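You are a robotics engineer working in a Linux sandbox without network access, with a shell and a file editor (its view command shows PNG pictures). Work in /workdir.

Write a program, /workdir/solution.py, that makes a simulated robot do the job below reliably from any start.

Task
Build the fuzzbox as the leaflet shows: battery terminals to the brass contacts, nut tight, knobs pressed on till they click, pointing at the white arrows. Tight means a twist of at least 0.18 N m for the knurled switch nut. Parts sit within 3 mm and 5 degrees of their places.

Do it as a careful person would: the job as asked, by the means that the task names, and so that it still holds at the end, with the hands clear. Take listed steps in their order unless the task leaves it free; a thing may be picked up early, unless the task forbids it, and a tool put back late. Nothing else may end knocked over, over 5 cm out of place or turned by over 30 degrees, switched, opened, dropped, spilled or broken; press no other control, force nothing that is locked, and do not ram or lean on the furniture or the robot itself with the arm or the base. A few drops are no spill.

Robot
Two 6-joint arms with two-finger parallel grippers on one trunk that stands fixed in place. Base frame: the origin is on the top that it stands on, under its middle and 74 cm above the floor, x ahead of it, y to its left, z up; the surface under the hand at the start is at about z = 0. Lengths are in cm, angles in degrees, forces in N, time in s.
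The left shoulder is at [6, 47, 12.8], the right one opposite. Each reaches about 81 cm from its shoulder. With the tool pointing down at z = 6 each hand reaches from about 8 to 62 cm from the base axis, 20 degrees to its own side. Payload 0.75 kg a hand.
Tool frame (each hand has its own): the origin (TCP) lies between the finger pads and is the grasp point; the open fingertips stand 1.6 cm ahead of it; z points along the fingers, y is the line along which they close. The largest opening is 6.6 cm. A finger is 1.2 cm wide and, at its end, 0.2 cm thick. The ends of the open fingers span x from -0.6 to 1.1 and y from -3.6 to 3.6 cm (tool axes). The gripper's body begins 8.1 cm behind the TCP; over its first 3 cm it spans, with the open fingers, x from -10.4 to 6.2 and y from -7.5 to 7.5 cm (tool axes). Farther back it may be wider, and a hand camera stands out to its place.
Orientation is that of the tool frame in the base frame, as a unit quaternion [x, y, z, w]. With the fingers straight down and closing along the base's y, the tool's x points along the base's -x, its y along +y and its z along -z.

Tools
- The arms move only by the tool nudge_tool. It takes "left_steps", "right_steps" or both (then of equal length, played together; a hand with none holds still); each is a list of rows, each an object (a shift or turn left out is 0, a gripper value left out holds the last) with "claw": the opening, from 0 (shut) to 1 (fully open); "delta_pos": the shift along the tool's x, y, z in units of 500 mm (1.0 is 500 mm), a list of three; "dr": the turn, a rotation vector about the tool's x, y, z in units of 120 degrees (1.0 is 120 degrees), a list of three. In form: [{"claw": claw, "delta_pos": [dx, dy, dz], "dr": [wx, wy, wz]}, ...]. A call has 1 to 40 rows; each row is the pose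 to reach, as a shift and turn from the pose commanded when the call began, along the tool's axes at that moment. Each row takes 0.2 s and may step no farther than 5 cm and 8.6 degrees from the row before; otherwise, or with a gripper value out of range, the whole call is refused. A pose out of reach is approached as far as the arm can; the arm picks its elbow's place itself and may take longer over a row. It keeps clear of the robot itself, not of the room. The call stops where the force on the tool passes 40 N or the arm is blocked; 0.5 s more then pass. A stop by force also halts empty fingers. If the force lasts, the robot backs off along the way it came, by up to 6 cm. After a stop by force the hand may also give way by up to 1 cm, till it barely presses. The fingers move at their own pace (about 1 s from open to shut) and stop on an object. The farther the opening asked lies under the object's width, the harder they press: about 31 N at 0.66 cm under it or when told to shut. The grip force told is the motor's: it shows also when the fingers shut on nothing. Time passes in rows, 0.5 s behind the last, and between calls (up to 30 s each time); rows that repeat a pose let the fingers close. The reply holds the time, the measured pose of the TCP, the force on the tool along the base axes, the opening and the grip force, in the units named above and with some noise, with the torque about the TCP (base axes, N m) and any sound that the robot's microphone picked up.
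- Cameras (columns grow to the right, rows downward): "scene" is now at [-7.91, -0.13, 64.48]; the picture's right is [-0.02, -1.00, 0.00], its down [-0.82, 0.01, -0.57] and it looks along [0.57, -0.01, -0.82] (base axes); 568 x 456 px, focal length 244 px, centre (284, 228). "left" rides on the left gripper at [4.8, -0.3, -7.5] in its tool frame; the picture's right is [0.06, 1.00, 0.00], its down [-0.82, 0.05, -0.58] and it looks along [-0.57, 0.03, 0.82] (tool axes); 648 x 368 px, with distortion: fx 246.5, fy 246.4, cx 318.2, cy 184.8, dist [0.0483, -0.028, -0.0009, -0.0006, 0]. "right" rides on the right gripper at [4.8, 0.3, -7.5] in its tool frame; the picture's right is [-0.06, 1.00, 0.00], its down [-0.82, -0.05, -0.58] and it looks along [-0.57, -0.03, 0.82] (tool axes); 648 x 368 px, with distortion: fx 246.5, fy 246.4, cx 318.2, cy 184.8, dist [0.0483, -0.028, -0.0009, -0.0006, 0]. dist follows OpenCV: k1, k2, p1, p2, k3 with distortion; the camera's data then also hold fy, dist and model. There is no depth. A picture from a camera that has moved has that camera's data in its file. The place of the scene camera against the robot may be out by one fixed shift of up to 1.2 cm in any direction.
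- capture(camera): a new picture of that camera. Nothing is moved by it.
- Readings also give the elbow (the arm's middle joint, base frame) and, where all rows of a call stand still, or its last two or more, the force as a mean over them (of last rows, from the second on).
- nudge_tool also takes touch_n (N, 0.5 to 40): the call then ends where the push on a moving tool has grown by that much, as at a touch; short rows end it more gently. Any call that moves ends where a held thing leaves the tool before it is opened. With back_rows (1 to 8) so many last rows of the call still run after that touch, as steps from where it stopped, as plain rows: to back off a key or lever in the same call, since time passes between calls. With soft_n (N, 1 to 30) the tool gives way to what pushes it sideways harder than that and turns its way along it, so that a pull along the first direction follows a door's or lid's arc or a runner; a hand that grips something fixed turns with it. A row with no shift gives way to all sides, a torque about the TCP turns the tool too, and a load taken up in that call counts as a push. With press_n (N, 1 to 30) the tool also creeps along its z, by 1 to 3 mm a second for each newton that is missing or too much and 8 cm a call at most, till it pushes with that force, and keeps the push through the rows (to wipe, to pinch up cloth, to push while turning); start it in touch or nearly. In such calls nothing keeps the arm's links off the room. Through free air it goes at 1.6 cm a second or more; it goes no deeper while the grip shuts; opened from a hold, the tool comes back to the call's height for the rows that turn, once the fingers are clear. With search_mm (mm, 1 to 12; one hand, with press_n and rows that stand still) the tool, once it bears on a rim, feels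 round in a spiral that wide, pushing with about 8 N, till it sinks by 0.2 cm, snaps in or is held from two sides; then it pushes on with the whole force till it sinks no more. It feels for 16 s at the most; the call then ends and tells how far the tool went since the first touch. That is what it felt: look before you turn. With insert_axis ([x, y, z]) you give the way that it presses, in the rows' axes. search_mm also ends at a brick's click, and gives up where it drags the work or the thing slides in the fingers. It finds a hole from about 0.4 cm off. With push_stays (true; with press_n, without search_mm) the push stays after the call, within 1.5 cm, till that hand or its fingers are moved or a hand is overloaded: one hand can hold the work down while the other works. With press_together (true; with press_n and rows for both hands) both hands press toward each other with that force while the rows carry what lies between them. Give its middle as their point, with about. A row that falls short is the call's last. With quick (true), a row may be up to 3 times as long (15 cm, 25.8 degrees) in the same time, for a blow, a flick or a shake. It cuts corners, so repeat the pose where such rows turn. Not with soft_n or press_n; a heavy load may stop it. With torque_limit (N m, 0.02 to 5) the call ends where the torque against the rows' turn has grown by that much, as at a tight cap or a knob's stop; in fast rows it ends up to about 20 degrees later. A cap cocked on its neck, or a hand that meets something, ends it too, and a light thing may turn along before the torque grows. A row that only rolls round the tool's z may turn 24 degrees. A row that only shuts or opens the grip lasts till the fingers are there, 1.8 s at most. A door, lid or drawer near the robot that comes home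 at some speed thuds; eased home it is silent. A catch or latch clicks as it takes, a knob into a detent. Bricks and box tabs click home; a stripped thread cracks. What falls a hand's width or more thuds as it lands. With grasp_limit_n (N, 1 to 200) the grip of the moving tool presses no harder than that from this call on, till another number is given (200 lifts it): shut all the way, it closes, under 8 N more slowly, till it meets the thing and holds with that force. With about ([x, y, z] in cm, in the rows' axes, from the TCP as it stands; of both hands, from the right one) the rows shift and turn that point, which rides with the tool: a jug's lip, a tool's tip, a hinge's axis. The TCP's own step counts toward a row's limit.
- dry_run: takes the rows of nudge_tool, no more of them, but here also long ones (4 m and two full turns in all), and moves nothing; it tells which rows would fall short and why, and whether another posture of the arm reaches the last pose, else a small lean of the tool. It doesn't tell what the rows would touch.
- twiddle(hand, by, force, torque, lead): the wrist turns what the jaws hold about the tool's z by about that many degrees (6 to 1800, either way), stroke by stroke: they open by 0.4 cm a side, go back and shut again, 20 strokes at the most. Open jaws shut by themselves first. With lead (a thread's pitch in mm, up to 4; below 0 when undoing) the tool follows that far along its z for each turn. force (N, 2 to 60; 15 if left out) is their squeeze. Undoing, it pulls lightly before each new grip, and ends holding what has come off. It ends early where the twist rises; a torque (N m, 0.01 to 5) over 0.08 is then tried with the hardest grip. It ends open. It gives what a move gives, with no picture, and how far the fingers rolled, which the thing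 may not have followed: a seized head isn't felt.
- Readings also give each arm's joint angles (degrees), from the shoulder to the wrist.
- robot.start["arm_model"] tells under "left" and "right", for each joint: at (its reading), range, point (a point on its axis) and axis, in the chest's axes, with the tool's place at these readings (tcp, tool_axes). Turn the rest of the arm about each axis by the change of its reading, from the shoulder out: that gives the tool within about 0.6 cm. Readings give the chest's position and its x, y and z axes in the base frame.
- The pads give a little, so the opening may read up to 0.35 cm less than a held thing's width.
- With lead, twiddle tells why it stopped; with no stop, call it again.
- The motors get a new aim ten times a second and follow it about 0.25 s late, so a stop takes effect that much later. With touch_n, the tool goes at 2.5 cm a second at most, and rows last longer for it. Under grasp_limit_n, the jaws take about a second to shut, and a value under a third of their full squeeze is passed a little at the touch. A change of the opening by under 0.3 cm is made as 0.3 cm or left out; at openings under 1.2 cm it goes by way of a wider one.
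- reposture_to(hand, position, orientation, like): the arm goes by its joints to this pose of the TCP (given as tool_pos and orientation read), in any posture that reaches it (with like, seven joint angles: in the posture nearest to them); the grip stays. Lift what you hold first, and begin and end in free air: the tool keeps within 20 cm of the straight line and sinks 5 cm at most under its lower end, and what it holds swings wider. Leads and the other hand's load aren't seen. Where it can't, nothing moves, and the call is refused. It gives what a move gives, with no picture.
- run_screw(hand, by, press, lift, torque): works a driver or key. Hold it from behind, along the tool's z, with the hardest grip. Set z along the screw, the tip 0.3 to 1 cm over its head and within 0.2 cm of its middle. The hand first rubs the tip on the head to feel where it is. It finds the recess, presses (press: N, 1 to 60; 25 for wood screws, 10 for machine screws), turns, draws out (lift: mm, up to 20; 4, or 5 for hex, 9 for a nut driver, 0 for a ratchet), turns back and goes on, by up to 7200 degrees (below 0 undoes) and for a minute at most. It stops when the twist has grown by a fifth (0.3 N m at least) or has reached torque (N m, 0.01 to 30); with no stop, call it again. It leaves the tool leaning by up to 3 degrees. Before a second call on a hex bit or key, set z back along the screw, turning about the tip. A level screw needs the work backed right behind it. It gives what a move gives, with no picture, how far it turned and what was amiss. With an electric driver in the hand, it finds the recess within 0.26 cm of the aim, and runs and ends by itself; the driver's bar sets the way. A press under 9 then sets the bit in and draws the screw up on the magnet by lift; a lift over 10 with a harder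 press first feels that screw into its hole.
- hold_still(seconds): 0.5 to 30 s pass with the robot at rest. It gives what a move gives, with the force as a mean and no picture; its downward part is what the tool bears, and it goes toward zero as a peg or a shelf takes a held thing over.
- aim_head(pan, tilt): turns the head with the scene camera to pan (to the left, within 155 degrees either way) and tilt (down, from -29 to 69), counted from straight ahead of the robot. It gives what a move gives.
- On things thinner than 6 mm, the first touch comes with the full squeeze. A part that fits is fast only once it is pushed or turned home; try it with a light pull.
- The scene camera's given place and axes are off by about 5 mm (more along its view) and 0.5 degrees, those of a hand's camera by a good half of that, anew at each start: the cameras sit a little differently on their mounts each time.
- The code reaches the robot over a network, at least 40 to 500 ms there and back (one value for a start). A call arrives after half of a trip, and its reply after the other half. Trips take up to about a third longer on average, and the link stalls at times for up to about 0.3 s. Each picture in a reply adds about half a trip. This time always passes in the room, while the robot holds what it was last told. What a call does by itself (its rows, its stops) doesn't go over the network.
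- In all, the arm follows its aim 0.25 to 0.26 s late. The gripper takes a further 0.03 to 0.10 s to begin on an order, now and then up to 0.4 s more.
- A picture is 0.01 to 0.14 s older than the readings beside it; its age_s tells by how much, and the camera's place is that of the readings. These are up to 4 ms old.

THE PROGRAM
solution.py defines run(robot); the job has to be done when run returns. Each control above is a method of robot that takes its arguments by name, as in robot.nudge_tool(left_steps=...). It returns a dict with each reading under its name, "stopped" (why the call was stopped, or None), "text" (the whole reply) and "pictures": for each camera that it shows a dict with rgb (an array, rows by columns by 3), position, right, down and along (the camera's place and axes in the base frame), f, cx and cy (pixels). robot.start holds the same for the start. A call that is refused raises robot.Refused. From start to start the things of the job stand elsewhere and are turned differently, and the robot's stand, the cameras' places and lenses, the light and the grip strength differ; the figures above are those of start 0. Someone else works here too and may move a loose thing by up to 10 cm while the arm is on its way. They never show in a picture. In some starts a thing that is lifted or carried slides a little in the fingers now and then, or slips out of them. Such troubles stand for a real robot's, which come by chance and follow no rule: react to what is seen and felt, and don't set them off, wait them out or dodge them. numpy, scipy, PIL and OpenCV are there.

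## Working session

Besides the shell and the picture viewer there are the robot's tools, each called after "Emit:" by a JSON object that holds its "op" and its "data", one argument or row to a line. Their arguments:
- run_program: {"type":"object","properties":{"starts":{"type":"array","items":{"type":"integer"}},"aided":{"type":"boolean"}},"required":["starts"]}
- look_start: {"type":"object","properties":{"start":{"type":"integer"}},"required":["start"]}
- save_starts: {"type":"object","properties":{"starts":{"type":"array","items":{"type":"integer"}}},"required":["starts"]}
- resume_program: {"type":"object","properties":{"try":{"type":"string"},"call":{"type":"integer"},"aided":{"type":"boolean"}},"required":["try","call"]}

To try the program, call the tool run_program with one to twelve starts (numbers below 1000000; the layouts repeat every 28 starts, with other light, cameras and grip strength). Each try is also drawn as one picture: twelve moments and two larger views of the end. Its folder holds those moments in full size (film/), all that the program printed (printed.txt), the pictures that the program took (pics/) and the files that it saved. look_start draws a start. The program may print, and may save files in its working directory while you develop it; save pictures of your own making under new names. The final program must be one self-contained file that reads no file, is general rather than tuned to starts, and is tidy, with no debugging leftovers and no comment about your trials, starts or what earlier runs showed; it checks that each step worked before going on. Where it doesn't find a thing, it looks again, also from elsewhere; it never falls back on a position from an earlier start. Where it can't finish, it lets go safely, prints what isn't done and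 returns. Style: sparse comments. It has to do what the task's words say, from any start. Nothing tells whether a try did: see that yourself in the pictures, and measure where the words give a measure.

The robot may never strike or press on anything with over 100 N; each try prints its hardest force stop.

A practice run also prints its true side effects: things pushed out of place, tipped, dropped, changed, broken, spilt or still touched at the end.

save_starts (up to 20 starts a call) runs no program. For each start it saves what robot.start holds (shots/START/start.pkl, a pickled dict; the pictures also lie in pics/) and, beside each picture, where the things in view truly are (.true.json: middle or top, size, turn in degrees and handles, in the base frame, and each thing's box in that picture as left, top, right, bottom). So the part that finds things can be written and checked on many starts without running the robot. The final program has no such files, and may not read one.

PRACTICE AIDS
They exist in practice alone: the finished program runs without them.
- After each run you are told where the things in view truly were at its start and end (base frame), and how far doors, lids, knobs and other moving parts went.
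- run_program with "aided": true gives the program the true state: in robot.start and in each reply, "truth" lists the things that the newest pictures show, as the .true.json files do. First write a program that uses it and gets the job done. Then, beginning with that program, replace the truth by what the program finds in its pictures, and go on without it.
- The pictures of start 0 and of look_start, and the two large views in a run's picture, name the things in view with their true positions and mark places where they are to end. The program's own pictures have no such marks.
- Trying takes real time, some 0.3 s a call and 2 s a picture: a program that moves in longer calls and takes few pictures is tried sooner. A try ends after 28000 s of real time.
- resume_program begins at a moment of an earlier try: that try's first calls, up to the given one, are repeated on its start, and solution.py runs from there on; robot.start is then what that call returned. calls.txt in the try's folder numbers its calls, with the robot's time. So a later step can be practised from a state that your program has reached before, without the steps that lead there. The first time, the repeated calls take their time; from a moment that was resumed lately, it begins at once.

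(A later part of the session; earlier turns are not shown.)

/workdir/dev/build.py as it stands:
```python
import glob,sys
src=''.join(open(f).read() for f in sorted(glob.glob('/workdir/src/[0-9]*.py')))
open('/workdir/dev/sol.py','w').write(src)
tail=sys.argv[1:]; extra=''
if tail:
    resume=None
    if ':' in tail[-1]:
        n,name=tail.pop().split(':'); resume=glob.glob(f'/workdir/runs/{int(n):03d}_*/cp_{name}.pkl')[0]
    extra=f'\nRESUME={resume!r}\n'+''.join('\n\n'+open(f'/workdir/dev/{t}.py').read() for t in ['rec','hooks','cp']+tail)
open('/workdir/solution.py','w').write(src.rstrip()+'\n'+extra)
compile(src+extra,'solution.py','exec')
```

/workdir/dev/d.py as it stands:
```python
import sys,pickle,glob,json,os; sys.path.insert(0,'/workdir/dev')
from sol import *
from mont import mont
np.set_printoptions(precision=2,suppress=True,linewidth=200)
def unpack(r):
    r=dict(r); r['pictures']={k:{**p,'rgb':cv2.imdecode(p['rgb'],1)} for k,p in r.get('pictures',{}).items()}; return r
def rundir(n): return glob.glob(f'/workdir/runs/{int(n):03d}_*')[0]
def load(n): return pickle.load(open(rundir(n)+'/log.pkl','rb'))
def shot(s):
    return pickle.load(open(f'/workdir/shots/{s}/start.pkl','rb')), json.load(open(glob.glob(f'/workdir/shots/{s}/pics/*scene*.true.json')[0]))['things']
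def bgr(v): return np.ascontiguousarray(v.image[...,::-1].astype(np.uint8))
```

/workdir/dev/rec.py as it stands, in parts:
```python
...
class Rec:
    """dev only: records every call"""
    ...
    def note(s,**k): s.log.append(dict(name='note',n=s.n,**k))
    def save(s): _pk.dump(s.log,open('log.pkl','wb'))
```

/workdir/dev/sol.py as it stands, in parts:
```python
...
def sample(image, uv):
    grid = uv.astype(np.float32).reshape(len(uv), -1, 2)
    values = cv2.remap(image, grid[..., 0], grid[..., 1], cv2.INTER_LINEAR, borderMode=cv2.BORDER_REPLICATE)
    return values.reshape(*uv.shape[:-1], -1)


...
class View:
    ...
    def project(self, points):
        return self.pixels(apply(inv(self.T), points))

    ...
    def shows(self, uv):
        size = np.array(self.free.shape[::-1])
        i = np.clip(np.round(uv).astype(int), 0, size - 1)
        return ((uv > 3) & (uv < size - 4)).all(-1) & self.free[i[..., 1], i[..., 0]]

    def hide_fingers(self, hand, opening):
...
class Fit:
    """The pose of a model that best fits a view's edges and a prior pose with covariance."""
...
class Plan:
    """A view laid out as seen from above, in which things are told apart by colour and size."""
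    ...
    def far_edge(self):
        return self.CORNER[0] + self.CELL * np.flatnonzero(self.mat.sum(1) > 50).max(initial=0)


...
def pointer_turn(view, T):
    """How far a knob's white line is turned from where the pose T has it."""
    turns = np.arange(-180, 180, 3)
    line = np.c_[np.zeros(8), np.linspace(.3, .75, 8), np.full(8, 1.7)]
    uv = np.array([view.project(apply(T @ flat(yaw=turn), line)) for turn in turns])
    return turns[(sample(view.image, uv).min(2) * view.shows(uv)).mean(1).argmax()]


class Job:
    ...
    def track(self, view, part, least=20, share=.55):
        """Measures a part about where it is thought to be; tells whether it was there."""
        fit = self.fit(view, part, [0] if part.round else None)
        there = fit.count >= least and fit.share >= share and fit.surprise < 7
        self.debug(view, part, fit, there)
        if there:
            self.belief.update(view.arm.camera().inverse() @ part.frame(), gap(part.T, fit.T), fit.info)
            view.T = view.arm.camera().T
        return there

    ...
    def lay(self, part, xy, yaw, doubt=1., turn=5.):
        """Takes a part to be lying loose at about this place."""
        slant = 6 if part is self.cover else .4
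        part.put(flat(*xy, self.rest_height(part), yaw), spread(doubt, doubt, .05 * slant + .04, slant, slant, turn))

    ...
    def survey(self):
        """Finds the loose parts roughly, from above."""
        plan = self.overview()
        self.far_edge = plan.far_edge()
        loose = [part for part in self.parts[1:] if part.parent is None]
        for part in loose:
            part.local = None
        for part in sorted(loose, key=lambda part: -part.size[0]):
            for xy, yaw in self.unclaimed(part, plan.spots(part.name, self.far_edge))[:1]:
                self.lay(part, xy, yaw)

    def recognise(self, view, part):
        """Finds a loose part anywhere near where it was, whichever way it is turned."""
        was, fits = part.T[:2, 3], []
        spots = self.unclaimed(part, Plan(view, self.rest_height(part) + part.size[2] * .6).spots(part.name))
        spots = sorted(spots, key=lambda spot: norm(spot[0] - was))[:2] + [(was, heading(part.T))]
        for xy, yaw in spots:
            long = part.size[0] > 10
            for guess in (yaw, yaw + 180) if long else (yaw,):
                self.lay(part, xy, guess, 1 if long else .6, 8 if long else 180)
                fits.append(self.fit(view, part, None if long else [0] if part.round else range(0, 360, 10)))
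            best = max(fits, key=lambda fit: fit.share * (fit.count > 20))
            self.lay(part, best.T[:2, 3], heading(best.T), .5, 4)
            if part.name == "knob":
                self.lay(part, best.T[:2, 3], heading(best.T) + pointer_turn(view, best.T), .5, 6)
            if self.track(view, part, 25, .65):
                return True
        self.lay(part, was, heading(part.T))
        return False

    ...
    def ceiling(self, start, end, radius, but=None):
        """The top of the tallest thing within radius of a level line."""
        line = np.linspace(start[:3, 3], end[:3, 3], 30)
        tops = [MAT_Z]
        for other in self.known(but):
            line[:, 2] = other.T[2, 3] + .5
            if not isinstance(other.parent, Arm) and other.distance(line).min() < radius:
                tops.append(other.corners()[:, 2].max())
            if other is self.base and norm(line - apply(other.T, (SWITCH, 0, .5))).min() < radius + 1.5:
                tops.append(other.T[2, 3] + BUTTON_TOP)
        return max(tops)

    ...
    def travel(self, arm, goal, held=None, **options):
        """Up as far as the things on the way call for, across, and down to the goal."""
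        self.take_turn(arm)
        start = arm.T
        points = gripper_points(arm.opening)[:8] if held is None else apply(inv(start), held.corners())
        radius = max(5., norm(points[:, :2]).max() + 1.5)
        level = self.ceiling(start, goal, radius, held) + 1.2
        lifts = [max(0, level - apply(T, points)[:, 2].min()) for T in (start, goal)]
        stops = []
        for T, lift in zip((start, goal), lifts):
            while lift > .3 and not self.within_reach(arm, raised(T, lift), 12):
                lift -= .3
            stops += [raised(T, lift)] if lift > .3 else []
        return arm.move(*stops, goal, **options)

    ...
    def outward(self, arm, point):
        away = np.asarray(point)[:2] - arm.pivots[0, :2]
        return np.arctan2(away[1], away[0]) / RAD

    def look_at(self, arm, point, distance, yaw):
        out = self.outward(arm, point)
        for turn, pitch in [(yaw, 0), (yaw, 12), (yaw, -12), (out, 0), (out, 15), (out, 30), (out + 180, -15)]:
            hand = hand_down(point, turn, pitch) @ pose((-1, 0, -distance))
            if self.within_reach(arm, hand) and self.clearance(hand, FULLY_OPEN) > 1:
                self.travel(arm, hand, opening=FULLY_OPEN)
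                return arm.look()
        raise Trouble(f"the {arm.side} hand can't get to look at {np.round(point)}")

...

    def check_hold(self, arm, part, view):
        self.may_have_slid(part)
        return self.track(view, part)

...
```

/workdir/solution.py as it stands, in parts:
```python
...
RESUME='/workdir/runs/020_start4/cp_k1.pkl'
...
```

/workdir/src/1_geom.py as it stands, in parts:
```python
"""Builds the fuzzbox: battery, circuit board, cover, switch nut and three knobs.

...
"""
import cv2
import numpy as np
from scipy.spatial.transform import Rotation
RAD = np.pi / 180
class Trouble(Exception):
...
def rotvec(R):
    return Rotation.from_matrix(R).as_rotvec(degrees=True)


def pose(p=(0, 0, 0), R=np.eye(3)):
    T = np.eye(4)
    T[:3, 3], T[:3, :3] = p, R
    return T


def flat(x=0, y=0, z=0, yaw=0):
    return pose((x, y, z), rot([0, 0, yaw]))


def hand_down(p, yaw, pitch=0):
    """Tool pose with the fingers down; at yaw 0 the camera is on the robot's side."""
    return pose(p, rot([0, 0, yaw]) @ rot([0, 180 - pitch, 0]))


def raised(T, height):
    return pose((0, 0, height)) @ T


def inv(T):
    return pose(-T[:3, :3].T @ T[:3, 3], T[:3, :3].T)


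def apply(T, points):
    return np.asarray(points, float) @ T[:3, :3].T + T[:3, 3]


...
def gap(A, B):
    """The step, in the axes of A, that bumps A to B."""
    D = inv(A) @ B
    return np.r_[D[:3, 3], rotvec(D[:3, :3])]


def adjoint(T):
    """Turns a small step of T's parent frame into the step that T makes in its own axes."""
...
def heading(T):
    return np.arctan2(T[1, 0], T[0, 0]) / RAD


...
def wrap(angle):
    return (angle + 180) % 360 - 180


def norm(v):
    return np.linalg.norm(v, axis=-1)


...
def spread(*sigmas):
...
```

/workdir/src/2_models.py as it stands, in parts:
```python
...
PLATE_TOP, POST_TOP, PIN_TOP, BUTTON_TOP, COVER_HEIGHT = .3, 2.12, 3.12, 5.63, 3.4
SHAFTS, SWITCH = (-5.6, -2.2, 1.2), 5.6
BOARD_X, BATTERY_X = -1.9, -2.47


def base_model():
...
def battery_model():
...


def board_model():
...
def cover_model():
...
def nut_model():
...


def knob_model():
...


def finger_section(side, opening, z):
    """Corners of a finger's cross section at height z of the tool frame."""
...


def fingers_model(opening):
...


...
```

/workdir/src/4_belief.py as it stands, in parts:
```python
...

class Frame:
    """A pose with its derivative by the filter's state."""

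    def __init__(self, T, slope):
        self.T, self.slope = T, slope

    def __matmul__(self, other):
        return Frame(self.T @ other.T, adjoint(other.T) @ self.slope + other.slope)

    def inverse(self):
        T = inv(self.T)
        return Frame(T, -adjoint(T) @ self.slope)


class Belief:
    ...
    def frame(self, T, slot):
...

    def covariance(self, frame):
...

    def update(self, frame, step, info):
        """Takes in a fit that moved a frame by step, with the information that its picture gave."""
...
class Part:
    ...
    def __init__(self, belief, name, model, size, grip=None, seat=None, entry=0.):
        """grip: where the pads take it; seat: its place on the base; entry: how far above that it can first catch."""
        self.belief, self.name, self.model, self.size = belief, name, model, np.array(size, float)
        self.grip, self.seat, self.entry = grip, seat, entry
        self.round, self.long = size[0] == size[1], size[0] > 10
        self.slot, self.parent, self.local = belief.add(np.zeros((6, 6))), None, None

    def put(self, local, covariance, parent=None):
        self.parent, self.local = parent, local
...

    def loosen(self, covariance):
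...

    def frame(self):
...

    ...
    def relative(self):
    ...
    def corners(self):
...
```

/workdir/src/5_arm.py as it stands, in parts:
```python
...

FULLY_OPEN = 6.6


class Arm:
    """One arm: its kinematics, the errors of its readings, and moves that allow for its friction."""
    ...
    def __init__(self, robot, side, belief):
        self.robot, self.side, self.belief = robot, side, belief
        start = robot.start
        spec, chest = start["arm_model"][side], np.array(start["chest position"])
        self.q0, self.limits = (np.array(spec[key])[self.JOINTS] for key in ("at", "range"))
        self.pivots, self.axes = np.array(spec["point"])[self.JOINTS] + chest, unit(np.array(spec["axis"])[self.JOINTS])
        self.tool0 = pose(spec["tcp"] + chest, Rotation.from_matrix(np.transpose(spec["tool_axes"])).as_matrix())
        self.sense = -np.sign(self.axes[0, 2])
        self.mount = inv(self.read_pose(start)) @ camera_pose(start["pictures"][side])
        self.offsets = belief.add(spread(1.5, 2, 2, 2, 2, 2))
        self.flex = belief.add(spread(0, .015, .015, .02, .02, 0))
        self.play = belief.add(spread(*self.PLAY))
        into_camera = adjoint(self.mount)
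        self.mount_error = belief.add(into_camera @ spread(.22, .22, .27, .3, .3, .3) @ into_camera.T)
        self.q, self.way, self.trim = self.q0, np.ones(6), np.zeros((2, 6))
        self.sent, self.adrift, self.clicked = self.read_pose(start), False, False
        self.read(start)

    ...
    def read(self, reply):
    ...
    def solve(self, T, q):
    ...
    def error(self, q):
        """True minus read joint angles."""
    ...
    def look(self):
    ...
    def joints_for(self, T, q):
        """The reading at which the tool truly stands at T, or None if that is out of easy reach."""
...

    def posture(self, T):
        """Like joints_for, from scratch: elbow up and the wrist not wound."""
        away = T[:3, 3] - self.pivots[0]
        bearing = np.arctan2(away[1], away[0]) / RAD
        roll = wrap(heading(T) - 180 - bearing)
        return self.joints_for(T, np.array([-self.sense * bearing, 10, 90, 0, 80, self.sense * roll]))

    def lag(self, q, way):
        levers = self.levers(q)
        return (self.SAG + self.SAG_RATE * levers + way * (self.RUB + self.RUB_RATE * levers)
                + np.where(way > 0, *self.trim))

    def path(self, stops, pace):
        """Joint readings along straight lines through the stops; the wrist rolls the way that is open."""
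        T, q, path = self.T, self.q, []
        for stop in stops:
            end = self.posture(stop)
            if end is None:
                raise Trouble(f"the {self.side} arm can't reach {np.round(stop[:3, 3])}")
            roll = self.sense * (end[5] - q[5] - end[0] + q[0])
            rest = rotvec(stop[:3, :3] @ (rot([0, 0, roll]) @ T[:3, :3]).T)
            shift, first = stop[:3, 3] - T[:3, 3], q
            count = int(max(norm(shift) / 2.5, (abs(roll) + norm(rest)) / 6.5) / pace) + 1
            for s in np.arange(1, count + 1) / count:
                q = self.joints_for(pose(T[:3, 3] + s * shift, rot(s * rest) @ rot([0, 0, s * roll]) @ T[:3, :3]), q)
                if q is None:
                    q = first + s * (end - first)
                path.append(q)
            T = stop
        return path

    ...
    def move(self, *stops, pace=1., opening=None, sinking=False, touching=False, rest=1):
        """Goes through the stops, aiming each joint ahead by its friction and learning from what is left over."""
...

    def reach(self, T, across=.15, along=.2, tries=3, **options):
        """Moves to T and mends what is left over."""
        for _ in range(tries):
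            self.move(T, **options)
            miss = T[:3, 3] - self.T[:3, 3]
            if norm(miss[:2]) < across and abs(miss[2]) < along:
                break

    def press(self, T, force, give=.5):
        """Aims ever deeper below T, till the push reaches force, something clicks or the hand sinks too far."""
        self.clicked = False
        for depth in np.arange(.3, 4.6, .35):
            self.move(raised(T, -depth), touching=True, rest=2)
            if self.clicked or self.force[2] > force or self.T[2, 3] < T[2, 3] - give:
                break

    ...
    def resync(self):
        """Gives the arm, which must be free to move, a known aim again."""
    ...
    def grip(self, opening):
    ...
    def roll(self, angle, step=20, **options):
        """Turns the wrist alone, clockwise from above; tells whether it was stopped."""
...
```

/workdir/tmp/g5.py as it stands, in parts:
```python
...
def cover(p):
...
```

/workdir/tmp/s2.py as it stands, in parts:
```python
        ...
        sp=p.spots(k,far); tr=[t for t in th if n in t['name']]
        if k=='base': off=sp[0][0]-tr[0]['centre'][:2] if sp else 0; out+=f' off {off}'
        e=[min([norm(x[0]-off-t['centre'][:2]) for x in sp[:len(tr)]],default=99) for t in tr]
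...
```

```bash
cd /workdir && python3 - <<'E'
p='src/5_arm.py'; s=open(p).read()
a=s.index('    def reach(self'); b=s.index('    def press(self')
s=s[:a]+'''    def reach(self, T, across=.15, along=.2, tries=3):
        """Comes down to T and mends what is left over."""
        for _ in range(tries):
            miss = T[:3, 3] - self.T[:3, 3]
            if norm(miss[:2]) < across and abs(miss[2]) < along and norm(gap(T, self.T)[3:]) < 2:
                break
            if miss[2] > along:
                self.move(raised(T, .6))
            self.move(T, sinking=True)

'''+s[b:]
open(p,'w').write(s)
E
cat > src/6_job.py <<'E'
# ---------------------------------------------------------------- the workplace

MAT_Z = 1.1
DECK = PLATE_TOP + COVER_HEIGHT
PAD = np.array([.33, 0, 1.2])


def gripper_points(opening):
    points = [corner for side in (1, -1) for z in (1.7, 1, .2, -.6, -1.5, -2.5)
              for corner in finger_section(side, opening, z)]
    points += [(x, side * (opening / 2 + y), z) for side in (1, -1) for x in (-2.5, 2) for y, z in ((3, -3), (5, -5))]
    return np.array(points + [(x, y, -8.1) for x in (-10.4, -2, 6.2) for y in (-7.5, 0, 7.5)] + [(6.5, 0, -6)])


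def pointer_turn(view, T):
    """How far a knob's white line is turned from where the pose T has it."""
    turns = np.arange(-180, 180, 3)
    line = np.c_[np.zeros(8), np.linspace(.3, .75, 8), np.full(8, 1.7)]
    uv = np.array([view.project(apply(T @ flat(yaw=turn), line)) for turn in turns])
    return turns[(sample(view.image, uv).min(2) * view.shows(uv)).mean(1).argmax()]


class Bench:
    """The arms and the parts: where they are, and how the hands get about among them."""

    def __init__(self, robot):
        self.robot, self.belief = robot, Belief()
        self.arms = self.left, self.right = Arm(robot, "left", self.belief), Arm(robot, "right", self.belief)
        new = partial(Part, self.belief)
        self.base = new("base", base_model(), (16, 5.8, PIN_TOP), seat=flat())
        self.battery = new("battery", battery_model(), (4.8, 2.6, 1.75), (.15, 0, 1), flat(BATTERY_X, 0, PLATE_TOP), 1.7)
        self.board = new("circuit board", board_model(), (11, 4.4, 2.9), (0, 0, .08), flat(BOARD_X, 0, POST_TOP), 1)
        self.cover = new("cover", cover_model(), (16, 5.8, COVER_HEIGHT), (0, 0, 2.4), flat(0, 0, PLATE_TOP), 2.1)
        self.nut = new("nut", nut_model(), (2.8, 2.8, 1.2), (0, 0, .7), flat(SWITCH, 0, DECK + THREAD), 1.35)
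        self.knobs = [new("knob", knob_model(), (2, 2, 1.7), (0, 0, 1), flat(x, 0, DECK + .1), 1.22) for x in SHAFTS]
        self.parts = [self.base, self.battery, self.board, self.cover, self.nut, *self.knobs]
        self.far_edge, self.scene_shift, self.busy = np.inf, np.zeros(2), None

    # ---- seeing

    def known(self, but=None):
        return [part for part in self.parts if part.local is not None and part is not but]

    def held_by(self, arm):
        return next((part for part in self.parts if part.parent is arm), None)

    def fit(self, view, part, turns=None):
        camera = view.arm.camera()
        view.T = camera.T
        others = [(other.model, other.T) for other in self.known(but=part)]
        return Fit(view, part.model, part.T, self.belief.covariance(camera.inverse() @ part.frame()), others, turns)

    def track(self, view, part, least=20, share=.55):
        """Measures a part about where it is thought to be; tells whether it was there."""
        fit = self.fit(view, part, [0] if part.round else None)
        there = fit.count >= least and fit.share >= share and fit.surprise < 7
        self.debug(view, part, fit, there)
        if there:
            self.belief.update(view.arm.camera().inverse() @ part.frame(), gap(part.T, fit.T), fit.info)
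            view.T = view.arm.camera().T
        return there

    def debug(self, view, part, fit, good):
        pass

    def outermost(self):
        return next((part for part in (self.cover, self.board) if part.mounted), self.base)

    def track_pedal(self, view):
        parts = [self.base, self.board] if self.outermost() is self.board else [self.outermost()]
        return any([self.track(view, part, 30, .65) for part in parts])

    def locate_pedal(self, view):
        """Like track_pedal, allowing for it having been pushed."""
        for doubt in (.03, .3, 1):
            self.may_have_shifted(doubt)
            if self.track_pedal(view):
                return True
        return False

    def may_have_shifted(self, doubt=.12):
        self.base.loosen(spread(doubt, doubt, 0, 0, 0, 7 * doubt))

    def see_fingers(self, view):
        arm = view.arm
        hand = self.belief.frame(arm.mount, arm.mount_error).inverse()
        view.T, view.free[:] = arm.camera().T, True
        fit = Fit(view, fingers_model(arm.opening), arm.T, self.belief.covariance(hand), turns=[0])
        if fit.count > 20 and fit.share > .7:
            self.belief.update(hand, gap(arm.T, fit.T), fit.info)
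        view.T = arm.camera().T
        view.hide_fingers(arm.T, arm.opening)

    def rest_height(self, part):
        return MAT_Z + (1 if part is self.board else 0)

    def lay(self, part, xy, yaw, doubt=1., turn=5.):
        """Takes a part to be lying loose at about this place."""
        slant = 6 if part is self.cover else .4
        part.put(flat(*xy, self.rest_height(part), yaw), spread(doubt, doubt, .05 * slant + .04, slant, slant, turn))

    def unclaimed(self, part, spots):
        def claimed(xy):
            return any(other.distance([(*xy, other.T[2, 3] + .5)])[0] < .3 for other in self.known(but=part)
                       if other.size[0] >= part.size[0] and not isinstance(other.parent, Arm))
        return [(xy, yaw) for xy, yaw in spots if not claimed(xy)]

    def overview(self, level=1.1):
        for arm in self.arms:
            self.park(arm)
        view = View(self.robot.capture(camera="scene")["pictures"]["scene"])
        view.T[:2, 3] += self.scene_shift
        return Plan(view, MAT_Z + level)

    def spot_pedal(self):
        """Finds the pedal roughly, from above."""
        top = self.outermost()
        plan = self.overview(top.seat[2, 3] + (2.6 if top is self.cover else 1.1))
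        spots = plan.spots(top.name, plan.far_edge())
        if not spots:
            raise Trouble("the pedal's base is not in sight")
        (xy, yaw), was = spots[0], -90 if self.base.local is None else heading(self.base.T)
        there = flat(*xy, MAT_Z + .32, was + wrap(2 * (yaw - was)) / 2) @ flat(-top.seat[0, 3])
        self.base.put(there, spread(1, 1, .12, .1, .1, 3))

    def survey(self):
        """Finds the loose parts roughly, from above."""
        plan = self.overview()
        self.far_edge = plan.far_edge()
        loose = [part for part in self.parts[1:] if part.parent is None]
        for part in loose:
            part.local = None
        for part in sorted(loose, key=lambda part: -part.size[0]):
            spots = self.unclaimed(part, plan.spots(part.name, self.far_edge))
            if part in self.knobs:
                spots = sorted(spots[:sum(knob.local is None for knob in self.knobs)], key=lambda spot: -spot[0][1])
            for xy, yaw in spots[:1]:
                self.lay(part, xy, yaw)

    def recognise(self, view, part):
        """Finds a loose part anywhere near where it was, whichever way it is turned."""
        was, fits = part.T[:2, 3], []
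        spots = self.unclaimed(part, Plan(view, self.rest_height(part) + part.size[2] * .6).spots(part.name))
        spots = sorted(spots, key=lambda spot: norm(spot[0] - was))[:2] + [(was, heading(part.T))]
        for xy, yaw in spots:
            for guess in (yaw, yaw + 180) if part.long else (yaw,):
                self.lay(part, xy, guess, 1 if part.long else .6, 8 if part.long else 180)
                fits.append(self.fit(view, part, None if part.long else [0] if part.round else range(0, 360, 10)))
            best = max(fits, key=lambda fit: fit.share * (fit.count > 20))
            self.lay(part, best.T[:2, 3], heading(best.T), .5, 4)
            if part in self.knobs:
                self.lay(part, best.T[:2, 3], heading(best.T) + pointer_turn(view, best.T), .5, 6)
            if self.track(view, part, 25, .65):
                return True
        self.lay(part, was, heading(part.T))
        return False

    # ---- moving

    def clearance(self, hand, opening, but=None, loose_only=False):
        points = apply(hand, gripper_points(opening))
        others = [other for other in self.known(but) if not isinstance(other.parent, Arm)]
        room = [other.distance(points).min() for other in others
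                if not (loose_only and self.base in (other, other.parent) and other not in self.knobs)]
        return min(room + [(self.far_edge + .5 * points[:, 2] - points[:, 0]).min()])

    def ceiling(self, start, end, radius, but=None):
        """The top of the tallest thing within radius of a level line."""
        line = np.linspace(start[:3, 3], end[:3, 3], 30)
        tops = [MAT_Z]
        for other in self.known(but):
            line[:, 2] = other.T[2, 3] + .5
            if not isinstance(other.parent, Arm) and other.distance(line).min() < radius:
                tops.append(other.corners()[:, 2].max())
            if other is self.base and norm(line - apply(other.T, (SWITCH, 0, .5))).min() < radius + 1.5:
                tops.append(other.T[2, 3] + BUTTON_TOP)
        return max(tops)

    def within_reach(self, arm, hand, margin=20):
        q = arm.posture(hand)
        return q is not None and (q + arm.error(q))[2] > margin

    def safe_levels(self, arm, start, goal):
        """The two poses, each raised till the hand and its load clear the things between them."""
        held = self.held_by(arm)
        points = gripper_points(arm.opening)[:8]
        if held:
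            points = np.vstack([points, apply(inv(arm.T), held.corners())])
        level = self.ceiling(start, goal, max(5., norm(points[:, :2]).max() + 1.5)) + 1.2
        for T in (start, goal):
            lift = max(0, level - apply(T, points)[:, 2].min())
            while lift > .3 and not self.within_reach(arm, raised(T, lift), 12):
                lift -= .3
            yield raised(T, lift)

    def travel(self, arm, goal, **options):
        """Up as far as the things on the way call for, across, and down to the goal."""
        self.take_turn(arm)
        ends = arm.T, goal
        arm.move(*[T for T, end in zip(self.safe_levels(arm, *ends), ends) if T[2, 3] > end[2, 3] + .3], goal, **options)

    def park(self, arm):
        side, empty = 1 if arm is self.left else -1, self.held_by(arm) is None
        home = hand_down((27, 35 * side, 20 if empty else 12), -30 * side)
        if norm(arm.T[:3, 3] - home[:3, 3]) > 4:
            self.busy = arm
            self.travel(arm, home, pace=1.3 if empty else 1)
        if self.busy is arm:
            self.busy = None

    def take_turn(self, arm):
        if self.busy not in (None, arm):
            self.park(self.busy)
        self.busy = arm

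    def nearer_arm(self, point):
        return min(self.arms, key=lambda arm: norm(point[:2] - arm.pivots[0, :2]))

    def other(self, arm):
        return self.left if arm is self.right else self.right

    def look_at(self, arm, point, distance, yaw):
        out = arm.outward(point)
        for turn, pitch in [(yaw, 0), (yaw, 12), (yaw, -12), (out, 0), (out, 15), (out, 30), (out + 180, -15)]:
            hand = hand_down(point, turn, pitch) @ pose((-1, 0, -distance))
            if self.within_reach(arm, hand) and self.clearance(hand, FULLY_OPEN) > 1:
                self.take_turn(arm)
                self.travel(arm, hand)
                if arm.opening < FULLY_OPEN - .3:
                    arm.grip(FULLY_OPEN)
                return arm.look()
        raise Trouble(f"the {arm.side} hand can't get to look at {np.round(point)}")

    def calibrate(self):
        """Lets each hand see the base from several sides."""
        self.robot.aim_head(pan=3, tilt=57)
        self.spot_pedal()
        rough = self.base.T[:2, 3]
        for arm, side in ((self.right, 1), (self.left, -1)):
            seen = 0
            for yaw, pitch, distance in ((30, 20, 14), (-50, -15, 9), (0, 5, 9), (85, 20, 9)):
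                hand = hand_down(self.base.T[:3, 3] + (0, -side, 1), side * yaw, pitch) @ pose((-1, 0, -distance))
                if self.within_reach(arm, hand):
                    self.take_turn(arm)
                    arm.move(hand)
                    view = arm.look()
                    self.see_fingers(view)
                    seen += self.track(view, self.base, 60)
            if seen < 2:
                raise Trouble(f"the {arm.side} hand doesn't see the base")
        self.scene_shift = self.base.T[:2, 3] - rough

    def find_pedal(self, arm):
        """Finds the pedal anew, with the help of an empty hand."""
        self.spot_pedal()
        middle = apply(self.base.T, (0, 0, DECK))
        if not any(self.locate_pedal(self.look_at(arm, middle, 11, yaw)) for yaw in (0, arm.outward(middle))):
            raise Trouble("the pedal is not in sight")


E
cat > src/7_steps.py <<'E'
# ---------------------------------------------------------------- the job

class Job(Bench):

    # ---- picking

    def hand_for(self, part, height, grasp=None):
        """Where the hand is when its part is this high above its seat."""
        return raised(self.base.T @ part.seat, height) @ (inv(part.relative) if grasp is None else grasp)

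    def grasps(self, part):
        """Hand poses in the part's frame, each with a cost."""
        for yaw in range(0, 360, 15) if part.round else (0, 180):
            for pitch in (0, 8, -8, 15, -15, 22, -22):
                yield hand_down(part.grip, yaw, pitch) @ pose(-PAD), abs(pitch) / 10

    def plan_grasp(self, part):
        """The arm and grasp that serve both for taking the part and for putting it on its seat."""
        options, nearer = [], self.nearer_arm(part.T[:3, 3])
        for grasp, cost in self.grasps(part):
            for arm in self.arms:
                here, there = part.T @ grasp, self.hand_for(part, 0, grasp)
                if part is self.nut:
                    there = self.hand_for(part, 0, flat(yaw=-arm.wrist_roll(there)) @ grasp)
                rolls = [arm.wrist_roll(here), arm.wrist_roll(there)]
                options.append((cost + (norm(rolls) / 170) ** 2 + (arm is not nearer), arm, grasp, here, there))
        best = (np.inf, None, None)
        for cost, arm, grasp, here, there in sorted(options, key=lambda option: option[0]):
            if cost >= best[0]:
                break
            room = min(self.clearance(here, part.opening, part, part.parent is self.base),
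                       self.clearance(there, part.opening, part, True))
            cost += 6 * max(0, 1 - room) ** 2
            top = raised(there, BUTTON_TOP + 1 - part.seat[2, 3])
            if room > .1 and cost < best[0] and all(self.within_reach(arm, T) for T in (top, raised(here, 4), there, here)):
                best = (cost, arm, grasp)
        return best[1:]

    def find(self, part):
        if part.local is None:
            self.survey()
        if part.local is None:
            raise Trouble(f"the {part.name} is not in sight")
        top = apply(part.T, (0, 0, part.size[2]))
        arm = self.nearer_arm(top)
        yaw = arm.outward(top) / 2
        if part.long:
            yaw += wrap(2 * (heading(part.T) - yaw)) / 2
        if not self.recognise(self.look_at(arm, top, 9 if part.long else 7, yaw), part):
            part.local = None
            raise Trouble(f"the {part.name} is not where it was")

    def pick(self, part):
        arm, grasp = self.plan_grasp(part)
        if arm is None:
            raise Trouble(f"no way to take the {part.name}")
        self.travel(arm, raised(part.T @ grasp, min(3.5, part.size[2] - part.grip[2] + 1.8)), opening=part.opening)
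        if not self.track(arm.look(), part):
            raise Trouble(f"the {part.name} has moved")
        arm.reach(raised(part.T @ grasp, 1.1), across=.2, along=.4, tries=2)
        arm.reach(part.T @ grasp)
        if not self.track(arm.look(), part, share=.45):
            raise Trouble(f"the {part.name} is not between the fingers")
        held, lift = inv(arm.T) @ part.T, 2 + (part.entry if part.parent is self.base else 0)
        if part.parent is None:
            part.origin = part.T
        arm.grip(0)
        if abs(arm.opening - part.size[1]) > .5:
            arm.grip(part.opening)
            raise Trouble(f"the {part.name} is not in the hand")
        held[1, 3] -= apply(held, part.grip)[1]
        part.put(held, np.zeros((6, 6)), arm)
        self.may_have_slid(part)
        arm.move(raised(arm.T, lift))
        self.check_hold(part)
        if part is self.nut:
            part.seat = part.seat @ flat(yaw=-arm.wrist_roll(self.hand_for(part, 0)))

    def may_have_slid(self, part, far=1):
        A = adjoint(inv(pose(PAD)) @ part.relative)
        part.loosen(A @ spread(.12 * far, .04, .12 * far, .7, 2.5 * far, 3 if part.round else .7) @ A.T)

    def check_hold(self, part):
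        """Sees how a part sits in the hand; gives the view."""
        arm = part.parent
        if arm.opening < part.size[1] - .6:
            raise Trouble(f"the {part.name} has slipped out")
        view = arm.look()
        for far in (1, 4):
            self.may_have_slid(part, far)
            if self.track(view, part):
                return view
        raise Trouble(f"the {part.name} sits badly in the hand")

    # ---- placing

    def offset(self, part):
        return gap(self.base.T @ part.seat, part.T)

    def lookout(self, part):
        """A pose above the seat from which the hand sees the pedal past its load."""
        arm, low = part.parent, self.hand_for(part, part.entry)
        above = next(self.safe_levels(arm, low, low))
        if not part.long:
            return above
        shifts = [pose(self.base.T[:3, :3] @ (x, y, 0)) @ above for x in (-2, 2, 0) for y in (7, -7)]
        return min(shifts, key=lambda T: norm(T[:3, 3] - arm.pivots[0]) + 100 * (T[0, 3] < 18 or not self.within_reach(arm, T)))

    def bring(self, part):
        arm = part.parent
        self.travel(arm, self.lookout(part))
        if not self.locate_pedal(self.check_hold(part)):
            self.find_pedal(self.other(arm))
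            self.travel(arm, self.lookout(part))
            if not self.locate_pedal(self.check_hold(part)):
                raise Trouble("the pedal is not in sight")
        low = self.hand_for(part, part.entry)
        arm.move(next(self.safe_levels(arm, low, low)))

    def lower(self, part, aside):
        """Sinks a held part to its seat in short steps; tells whether it got there without catching."""
        arm = part.parent
        arm.reach(aside @ self.hand_for(part, part.entry + .45), across=.08, along=.25)
        for height in np.linspace(part.entry - .3, -.3, int(part.entry / .6) + 2):
            arm.move(aside @ self.hand_for(part, height), touching=True, rest=2)
            if self.offset(part)[2] > max(height, -.1) + .5:
                return False
        if self.offset(part)[2] > .15:
            arm.move(self.hand_for(part, -.6), touching=True, rest=2)
        self.may_have_shifted(.05)
        self.track_pedal(self.check_hold(part))
        miss = self.offset(part)
        return miss[2] < .3 and norm(miss[3:5]) < (6 if part.round else 3)

    def insert(self, part):
        arm = part.parent
        arm.move(self.hand_for(part, part.entry + 1), sinking=True)
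        for x, y in (0, 0), (0, 0), (.1, 0), (-.1, 0), (0, .1), (0, -.1), (.12, .12), (-.12, -.12), (.12, -.12), (-.12, .12):
            self.track_pedal(self.check_hold(part))
            if self.lower(part, pose((x, y, 0))):
                return
            arm.move(raised(arm.T, part.entry + .9 - self.offset(part)[2]))
            self.may_have_shifted(.05)
        raise Trouble(f"the {part.name} doesn't go in")

    def let_go(self, part):
        """Leaves a part on the pedal and takes the hand up."""
        arm, local = part.parent, inv(self.base.T) @ part.T
        arm.grip(part.opening)
        part.put(local, spread(.1, .1, .15, 2, 2, 2), self.base)
        arm.move(raised(arm.T, 3.5))
        self.may_have_shifted(.05)
        return arm.look()

    def confirm(self, view, part):
        """Checks that a part sits in its place, and takes it as a piece of the pedal from then on."""
        self.track_pedal(view)
        if not self.track(view, part):
            part.parent = part.local = None
            raise Trouble(f"the {part.name} is not on the pedal")
        miss = self.offset(part)
        self.debug_miss(part, miss)
        if norm(miss[:2]) > .4 or miss[2] > .4 or norm(miss[3:5]) > (8 if part.round else 4):
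            raise Trouble(f"the {part.name} sits askew")
        if part.long:
            self.may_have_shifted()
            part.put(part.seat, spread(.03, .03, .03, .15, .1, .2), self.base)
        part.mounted = True
        self.track_pedal(view)

    def debug_miss(self, part, miss):
        pass

    def present(self, part):
        """Brings a part, from wherever it is, down onto its seat."""
        if part.parent is None:
            self.find(part)
        self.pick(part)
        self.bring(part)
        self.insert(part)

    def mount(self, part):
        self.present(part)
        self.confirm(self.let_go(part), part)

    # ---- the nut

    def steady(self, arm):
        """Holds the far end of the cover down with shut fingertips, so that the pedal can't spin."""
        if not self.locate_pedal(self.look_at(arm, apply(self.base.T, (-3, 0, DECK)), 8, heading(self.base.T))):
            self.find_pedal(arm)
        tips = self.base.T @ hand_down((-7, -1.3, DECK), -8, 55) @ pose((-.87, 0, -1.7))
        arm.move(raised(tips, 3), opening=0)
        arm.reach(raised(tips, .8))
        arm.press(tips, 9)
        if abs(arm.T[2, 3] - tips[2, 3]) > .5:
            raise Trouble("the hand misses the cover")
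        self.busy = None

    def round_nut(self, arm, roll, height):
        """The hand's pose on the switch's axis, with the fingertips this high above the cover."""
        axis = apply(self.base.T, (SWITCH, 0, DECK + height + 1.7))
        return hand_down(axis, arm.outward(axis) + roll) @ pose((-.12, 0, 0))

    def regrip_nut(self, arm, height):
        arm.grip(NUT_GAP)
        arm.roll(arm.wrist_roll(arm.T) - STROKE / 2)
        if arm.adrift:
            arm.resync()
        self.locate_pedal(arm.look())
        arm.reach(self.round_nut(arm, STROKE / 2, height), across=.12, along=.15)
        arm.grip(0)
        if abs(arm.opening - 2.6) > .3:
            raise Trouble("the nut is not between the fingers")

    def tighten(self):
        arm = self.nearer_arm(apply(self.base.T, (SWITCH, 0, 0)))
        self.steady(self.other(arm))
        self.travel(arm, self.round_nut(arm, 0, 2.6), opening=NUT_GAP)
        self.may_have_shifted()
        if not self.locate_pedal(arm.look()):
            raise Trouble("the pedal is not in sight")
        arm.reach(self.round_nut(arm, 0, 1))
        turned, idle = 0, []
        while turned < 3600:
            self.regrip_nut(arm, .4 + .7 * max(0, THREAD - turned / 3600))
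            stopped = arm.roll(STROKE, 10, torque_limit=.14)
            turned += STROKE / 2 - arm.wrist_roll(arm.T)
            if stopped:
                break
            idle.append(arm.twist)
        print("turned", turned, idle)
        self.regrip_nut(arm, .4)
        twists = [0]
        while min(twists[-2:]) < TIGHT + np.median(idle):
            if arm.wrist_roll(arm.T) < -STROKE / 2:
                raise Trouble("the nut doesn't get tight")
            arm.roll(10 if twists[-1] < .12 else 4 if twists[-1] < TIGHT else 2)
            twists.append(arm.twist)
        print("twists", twists)
        arm.grip(NUT_GAP)
        self.nut.put(flat(SWITCH, 0, DECK), spread(.03, .03, .3, .3, .3, 1), self.base)
        view = arm.look()
        self.locate_pedal(view)
        self.track(view, self.nut)
        print("nut height", self.nut.relative[2, 3] - DECK)
        self.park(arm)
        self.unsteady(self.other(arm))

    def unsteady(self, arm):
        arm.move(raised(arm.T, 4))
        self.park(arm)

    # ---- the knobs

    def press_on(self, knob):
        self.present(knob)
        arm = knob.parent
        for _ in range(3):
            if arm.clicked or abs(self.offset(knob)[5]) < 1.5:
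                break
            arm.move(self.hand_for(knob, 0), touching=True)
            self.track_pedal(self.check_hold(knob))
        if not arm.clicked:
            arm.press(self.hand_for(knob, 0), 31)
        clicked, arm.clicked = arm.clicked, False
        print("clicked", clicked)
        self.confirm(self.let_go(knob), knob)

    # ---- the whole

    def put_back(self, part):
        arm = part.parent
        there = part.origin @ inv(part.relative)
        self.travel(arm, raised(there, 1.5))
        arm.press(raised(there, 1), 7, give=1.6)
        arm.grip(part.opening)
        arm.move(raised(arm.T, 3))

    def recover(self):
        """Empties the hands and takes them clear."""
        for arm in self.arms:
            part = self.held_by(arm)
            if part and arm.opening > .5:
                self.put_back(part)
            elif arm.opening > .5:
                arm.grip(min(FULLY_OPEN, arm.opening + 1))
            if part:
                part.parent = part.local = None
        for arm in self.arms:
            self.park(arm)

    def attempt(self, step, *parts):
        for _ in range(4):
            try:
                return step(*parts)
            except Trouble as trouble:
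                print("trouble:", trouble)
                self.recover()
        raise Trouble("gave up")

    def build(self):
        self.attempt(self.calibrate)
        self.survey()
        self.stage("a")
        for part in self.battery, self.board, self.cover, self.nut:
            self.attempt(self.mount, part)
            self.stage(part.name[:3])
        self.attempt(self.tighten)
        self.stage("tight")
        for i, knob in enumerate(self.knobs):
            self.attempt(self.press_on, knob)
            self.stage(f"k{i}")
        self.recover()

    def stage(self, name):
        pass


def run(robot):
    Job(robot).build()
E
python3 - <<'E'
p='/workdir/src/1_geom.py'; s=open(p).read()
s=s.replace('import cv2\n','from functools import partial\n\nimport cv2\n'); open(p,'w').write(s)
p='/workdir/src/2_models.py'; s=open(p).read()
s=s.replace('BOARD_X, BATTERY_X = -1.9, -2.47\n','BOARD_X, BATTERY_X = -1.9, -2.47\nTHREAD = .58\n'); open(p,'w').write(s)
p='/workdir/src/7_steps.py'; s=open(p).read()
s=s.replace('class Job(Bench):\n','NUT_GAP, STROKE, TIGHT = 4, 300, .27\n\n\nclass Job(Bench):\n'); open(p,'w').write(s)
p='/workdir/src/4_belief.py'; s=open(p).read()
s=s.replace('''        self.round, self.long = size[0] == size[1], size[0] > 10
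''','''        self.round, self.long = size[0] == size[1], size[0] > 10
        self.opening = min(FULLY_OPEN, size[1] + 1.3)
        self.origin, self.mounted = None, False
''')
s=s.replace('class Frame:','FULLY_OPEN = 6.6\n\n\nclass Frame:'); open(p,'w').write(s)
p='/workdir/src/5_arm.py'; s=open(p).read()
s=s.replace('FULLY_OPEN = 6.6\n\n\n','')
a=s.index('    def posture(self'); b=s.index('    def lag(self')
s=s[:a]+'''    def outward(self, point):
        away = point[:2] - self.pivots[0, :2]
        return np.arctan2(away[1], away[0]) / RAD

    def wrist_roll(self, T):
        return wrap(heading(T) - 180 - self.outward(T[:3, 3]))

    def posture(self, T):
        """Like joints_for, from scratch: elbow up and the wrist not wound."""
        guess = [-self.sense * self.outward(T[:3, 3]), 10, 90, 0, 80, self.sense * self.wrist_roll(T)]
        return self.joints_for(T, np.array(guess))

'''+s[b:]
open(p,'w').write(s)
E
cat > dev/hooks.py <<'E'
np.set_printoptions(precision=2,suppress=True,linewidth=200)
def _debug(self, view, part, fit, good):
    rb=self.robot
    print(f"  [{rb.n}] {view.arm.side} {part.name} {'ok ' if good else 'BAD'} n={fit.count}/{fit.expected} sh={fit.share:.2f} su={fit.surprise:.1f} {gap(part.T,fit.T)}")
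    uv=view.project(apply(fit.T,fit.edges.points)) if hasattr(fit,'edges') else np.zeros((0,2))
    rb.note(kind='fit',part=part.name,idx=self.parts.index(part),side=view.arm.side,good=good,uv=uv.astype(np.float32),found=getattr(fit,'found',[]),rel=inv(view.T)@fit.T,prior=inv(view.T)@part.T,info=fit.info,q=view.arm.q,way=view.arm.way,cam=view.T,hand=view.arm.T,opening=view.arm.opening,parent=getattr(part.parent,'side',getattr(part.parent,'name',None)),base=self.base.T,count=fit.count,share=fit.share,surprise=fit.surprise,all=[None if p.local is None else p.T for p in self.parts])
Bench.debug=_debug
Job.debug_miss=lambda self,part,miss: print('MISS',part.name,miss)
Job.stage=lambda self,name: checkpoint(self,name)
_J=[]
_move=Arm.move
def _mv(self,*stops,**k):
    q0,way0=self.q,self.way
    try: return _move(self,*stops,**k)
    finally:
        r=self.robot.last
        e=self.T[:3,3]-stops[-1][:3,3]; a=rotvec(self.T[:3,:3]@stops[-1][:3,:3].T); h=_J[-1].held_by(self) if _J else None
        off=_J[-1].offset(h) if h else None
        print(f"[{self.robot.n}] t={r.get('clock',0):.1f} {self.side[0].upper()}{'t' if k.get('touching') else 's' if k.get('sinking') else ' '} {stops[-1][:3,3]} y{wrap(heading(stops[-1])-180):.0f} err {e} {a.round(1)} f {self.force} w {self.opening}",f"off {off}" if h and norm(off[:3])<4 else '',r.get('stopped') or '',r.get('heard') or '')
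        self.robot.note(kind='move',side=self.side,q0=q0,q=self.q,way0=way0,way=self.way,aim=self.solve(self.sent,self.q),err=np.r_[e,a],clock=r.get('clock'),force=self.force,trim=self.trim.copy(),opts=k)
Arm.move=_mv
def _wrapm(cls,name,fmt):
    f=getattr(cls,name)
    def g(self,*a,**k):
        r=f(self,*a,**k); print(fmt(self,a,k,r)); return r
    setattr(cls,name,g)
_wrapm(Arm,'grip',lambda s,a,k,r:f"[{s.robot.n}] {s.side[0].upper()} grip {a[0]:.1f} -> {s.opening} f {s.force} {s.robot.last.get('stopped') or ''} {s.robot.last.get('heard') or ''}")
_wrapm(Arm,'roll',lambda s,a,k,r:f"[{s.robot.n}] {s.side[0].upper()} roll {a[0]:.0f} -> {s.wrist_roll(s.T):.0f} tw {s.twist} w {s.opening} z {s.T[2,3]:.2f} f {s.force} {r or ''} {s.robot.last.get('heard') or ''}")
_wrapm(Arm,'resync',lambda s,a,k,r:f"[{s.robot.n}] {s.side[0].upper()} RESYNC {s.T[:3,3]}")
_wrapm(Job,'lower',lambda s,a,k,r:f"LOWER {a[0].name} {r} aside {a[1][:2,3]} off {s.offset(a[0])}")
_wrapm(Job,'check_hold',lambda s,a,k,r:f"  hold {a[0].name} pad at {apply(inv(a[0].relative),PAD)-a[0].grip} up {a[0].relative[:3,2]}")
E
cat > dev/cp.py <<'E'
def checkpoint(j,name):
    rb=j.robot; j.robot=None
    for a in j.arms: a.robot=None
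    d=dict(belief=j.belief.__dict__,job={k:v for k,v in j.__dict__.items() if isinstance(v,(np.ndarray,float,int,bool))},busy=getattr(j.busy,'side',None),
      arms=[{k:v for k,v in a.__dict__.items() if k not in('belief','robot')} for a in j.arms],
      parts=[({k:v for k,v in p.__dict__.items() if k not in('belief','parent','model')},getattr(p.parent,'side',None if p.parent is None else 'base')) for p in j.parts],start=j._start,n=rb.n)
    _pk.dump(d,open(f'cp_{name}.pkl','wb')); j.robot=rb
    for a in j.arms: a.robot=rb
    print('CHECKPOINT',name,'call',rb.n,'base',j.base.T[:3,3],'%.1f'%heading(j.base.T))
def restore(robot,path):
    d=_pk.load(open(path,'rb')); now=robot.start; robot.start=d['start']; j=Job(robot); j._start=d['start']; robot.start=now
    j.belief.__dict__.update(d['belief']); j.__dict__.update(d['job']); w={'left':j.left,'right':j.right,'base':j.base,None:None}
    for a,s in zip(j.arms,d['arms']): a.__dict__.update(s)
    for p,(l,pa) in zip(j.parts,d['parts']): p.__dict__.update(l); p.parent=w[pa]
    j.busy=w[d['busy']]; robot.n=d.get('n',28); _J.append(j); return j
def fresh(robot):
    j=Job(robot); j._start={**robot.start,'pictures':{k:{**p,'rgb':None} for k,p in robot.start['pictures'].items()}}; _J.append(j); return j
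def short(r): return ' | '.join(l for l in r['text'].split('\n') if not l.startswith(('chest','head','left_elbow','right_elbow')))
E
cat > dev/full.py <<'E'
def run(robot):
    robot=Rec(robot); t0=_tm.process_time()
    try:
        j=restore(robot,RESUME) if RESUME else fresh(robot)
        j.build()
    except Exception:
        import traceback; print(traceback.format_exc())
    finally:
        robot.save(); print('cpu',_tm.process_time()-t0)
E
python3 dev/build.py full && python3 - <<'E'
import sys; sys.path.insert(0,'dev')
from d import *
class R: pass
r=R(); r.start=shot(4)[0]; j=Job(r)
a=j.left
for bx in (27.5,22.5):
  B=flat(bx,4,1.42,-90)
  for yaw in (0,-8,-20):
    tips=B@hand_down((-7,-1.3,DECK),yaw,55)@pose((-.87,0,-1.7))
    print(bx,yaw,a.posture(tips),a.posture(raised(tips,3)),apply(tips,gripper_points(0))[:,2].min())
  st=hand_down(apply(B,(-3,0,DECK)),-90)@pose((-1,0,-8)); a.q=a.posture(st)
  print(np.array(a.path([raised(tips,3)],1)).round(0))
E
```

```text
27.5 0 [  42.88    6.22  135.94   98.3    37.32 -132.18] [  42.88    1.12  134.37   89.47   36.87 -121.13] 4.924712550556032
27.5 -8 [  39.94    8.87  131.89   87.7    44.05 -129.5 ] [  39.94    4.08  130.38   81.28   44.65 -120.53] 4.924712550556032
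27.5 -20 [  37.19   13.36  124.73   75.4    53.92 -127.89] [  37.19    9.03  123.31   71.5    55.56 -121.14] 4.924712550556032
[[  61.   21.   80.    2.   78.  -30.]
 [  60.   20.   82.    5.   77.  -33.]
 [  59.   19.   84.    8.   75.  -36.]
 [  58.   18.   86.   10.   73.  -39.]
 [  56.   17.   88.   13.   71.  -43.]
 [  55.   16.   90.   16.   70.  -46.]
 [  54.   15.   92.   18.   68.  -50.]
 [  53.   15.   94.   21.   67.  -54.]
 [  52.   14.   96.   24.   65.  -57.]
 [  50.   13.   98.   27.   64.  -62.]
 [  49.   12.  100.   31.   62.  -66.]
 [  48.   12.  103.   34.   61.  -70.]
 [  47.   11.  105.   37.   60.  -75.]
 [  46.   11.  107.   41.   59.  -79.]
 [  44.   10.  109.   44.   58.  -84.]
 [  43.   10.  111.   48.   57.  -89.]
 [  42.   10.  113.   52.   56.  -94.]
 [  41.    9.  115.   56.   56. -100.]
 [  40.    9.  117.   60.   55. -105.]
 [  39.    9.  119.   64.   55. -110.]
 [  38.    9.  121.   68.   55. -116.]
 [  37.    9.  123.   72.   56. -121.]]
22.5 0 [  50.98    1.33  142.99  109.39   33.13 -137.81] [  50.98   -4.42  141.25   97.84   31.36 -124.17] 4.924712550556032
22.5 -8 [  47.08    3.79  139.52   96.32   39.75 -133.53] [  47.08   -1.62  137.87   87.79   39.5  -122.46] 4.924712550556032
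22.5 -20 [  43.18    8.12  133.06   81.75   49.5  -130.76] [  43.18    3.24  131.53   76.49   50.71 -122.56] 4.924712550556032
[[  67.   17.   86.    2.   76.  -25.]
 [  66.   16.   88.    5.   75.  -27.]
 [  65.   15.   90.    7.   73.  -30.]
 [  64.   14.   92.    9.   71.  -33.]
 [  63.   13.   93.   12.   70.  -36.]
 [  61.   12.   95.   14.   68.  -40.]
 [  60.   12.   97.   17.   66.  -43.]
 [  59.   11.   99.   20.   65.  -46.]
 [  58.   10.  101.   22.   63.  -50.]
 [  57.    9.  103.   25.   62.  -54.]
 [  56.    8.  105.   28.   60.  -58.]
 [  55.    8.  107.   31.   59.  -62.]
 [  54.    7.  109.   35.   57.  -66.]
 [  53.    6.  111.   38.   56.  -71.]
 [  52.    6.  113.   41.   55.  -75.]
 [  51.    5.  115.   45.   54.  -80.]
 [  49.    5.  117.   48.   53.  -85.]
 [  48.    4.  120.   52.   52.  -90.]
 [  48.    4.  122.   56.   52.  -95.]
 [  47.    4.  124.   60.   51. -101.]
 [  46.    4.  126.   64.   51. -106.]
 [  45.    3.  128.   68.   51. -111.]
 [  44.    3.  130.   72.   51. -117.]
 [  43.    3.  132.   76.   51. -123.]]
```

```bash
cd /workdir && python3 - <<'E'
p='src/5_arm.py'; s=open(p).read()
s=s.replace("            roll = self.sense * (end[5] - q[5] - end[0] + q[0])\n","            roll = self.wrist_roll(stop) + self.outward(stop[:3, 3]) - self.wrist_roll(T) - self.outward(T[:3, 3])\n")
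open(p,'w').write(s)
E
python3 dev/build.py full
```

```text
(no output)
```

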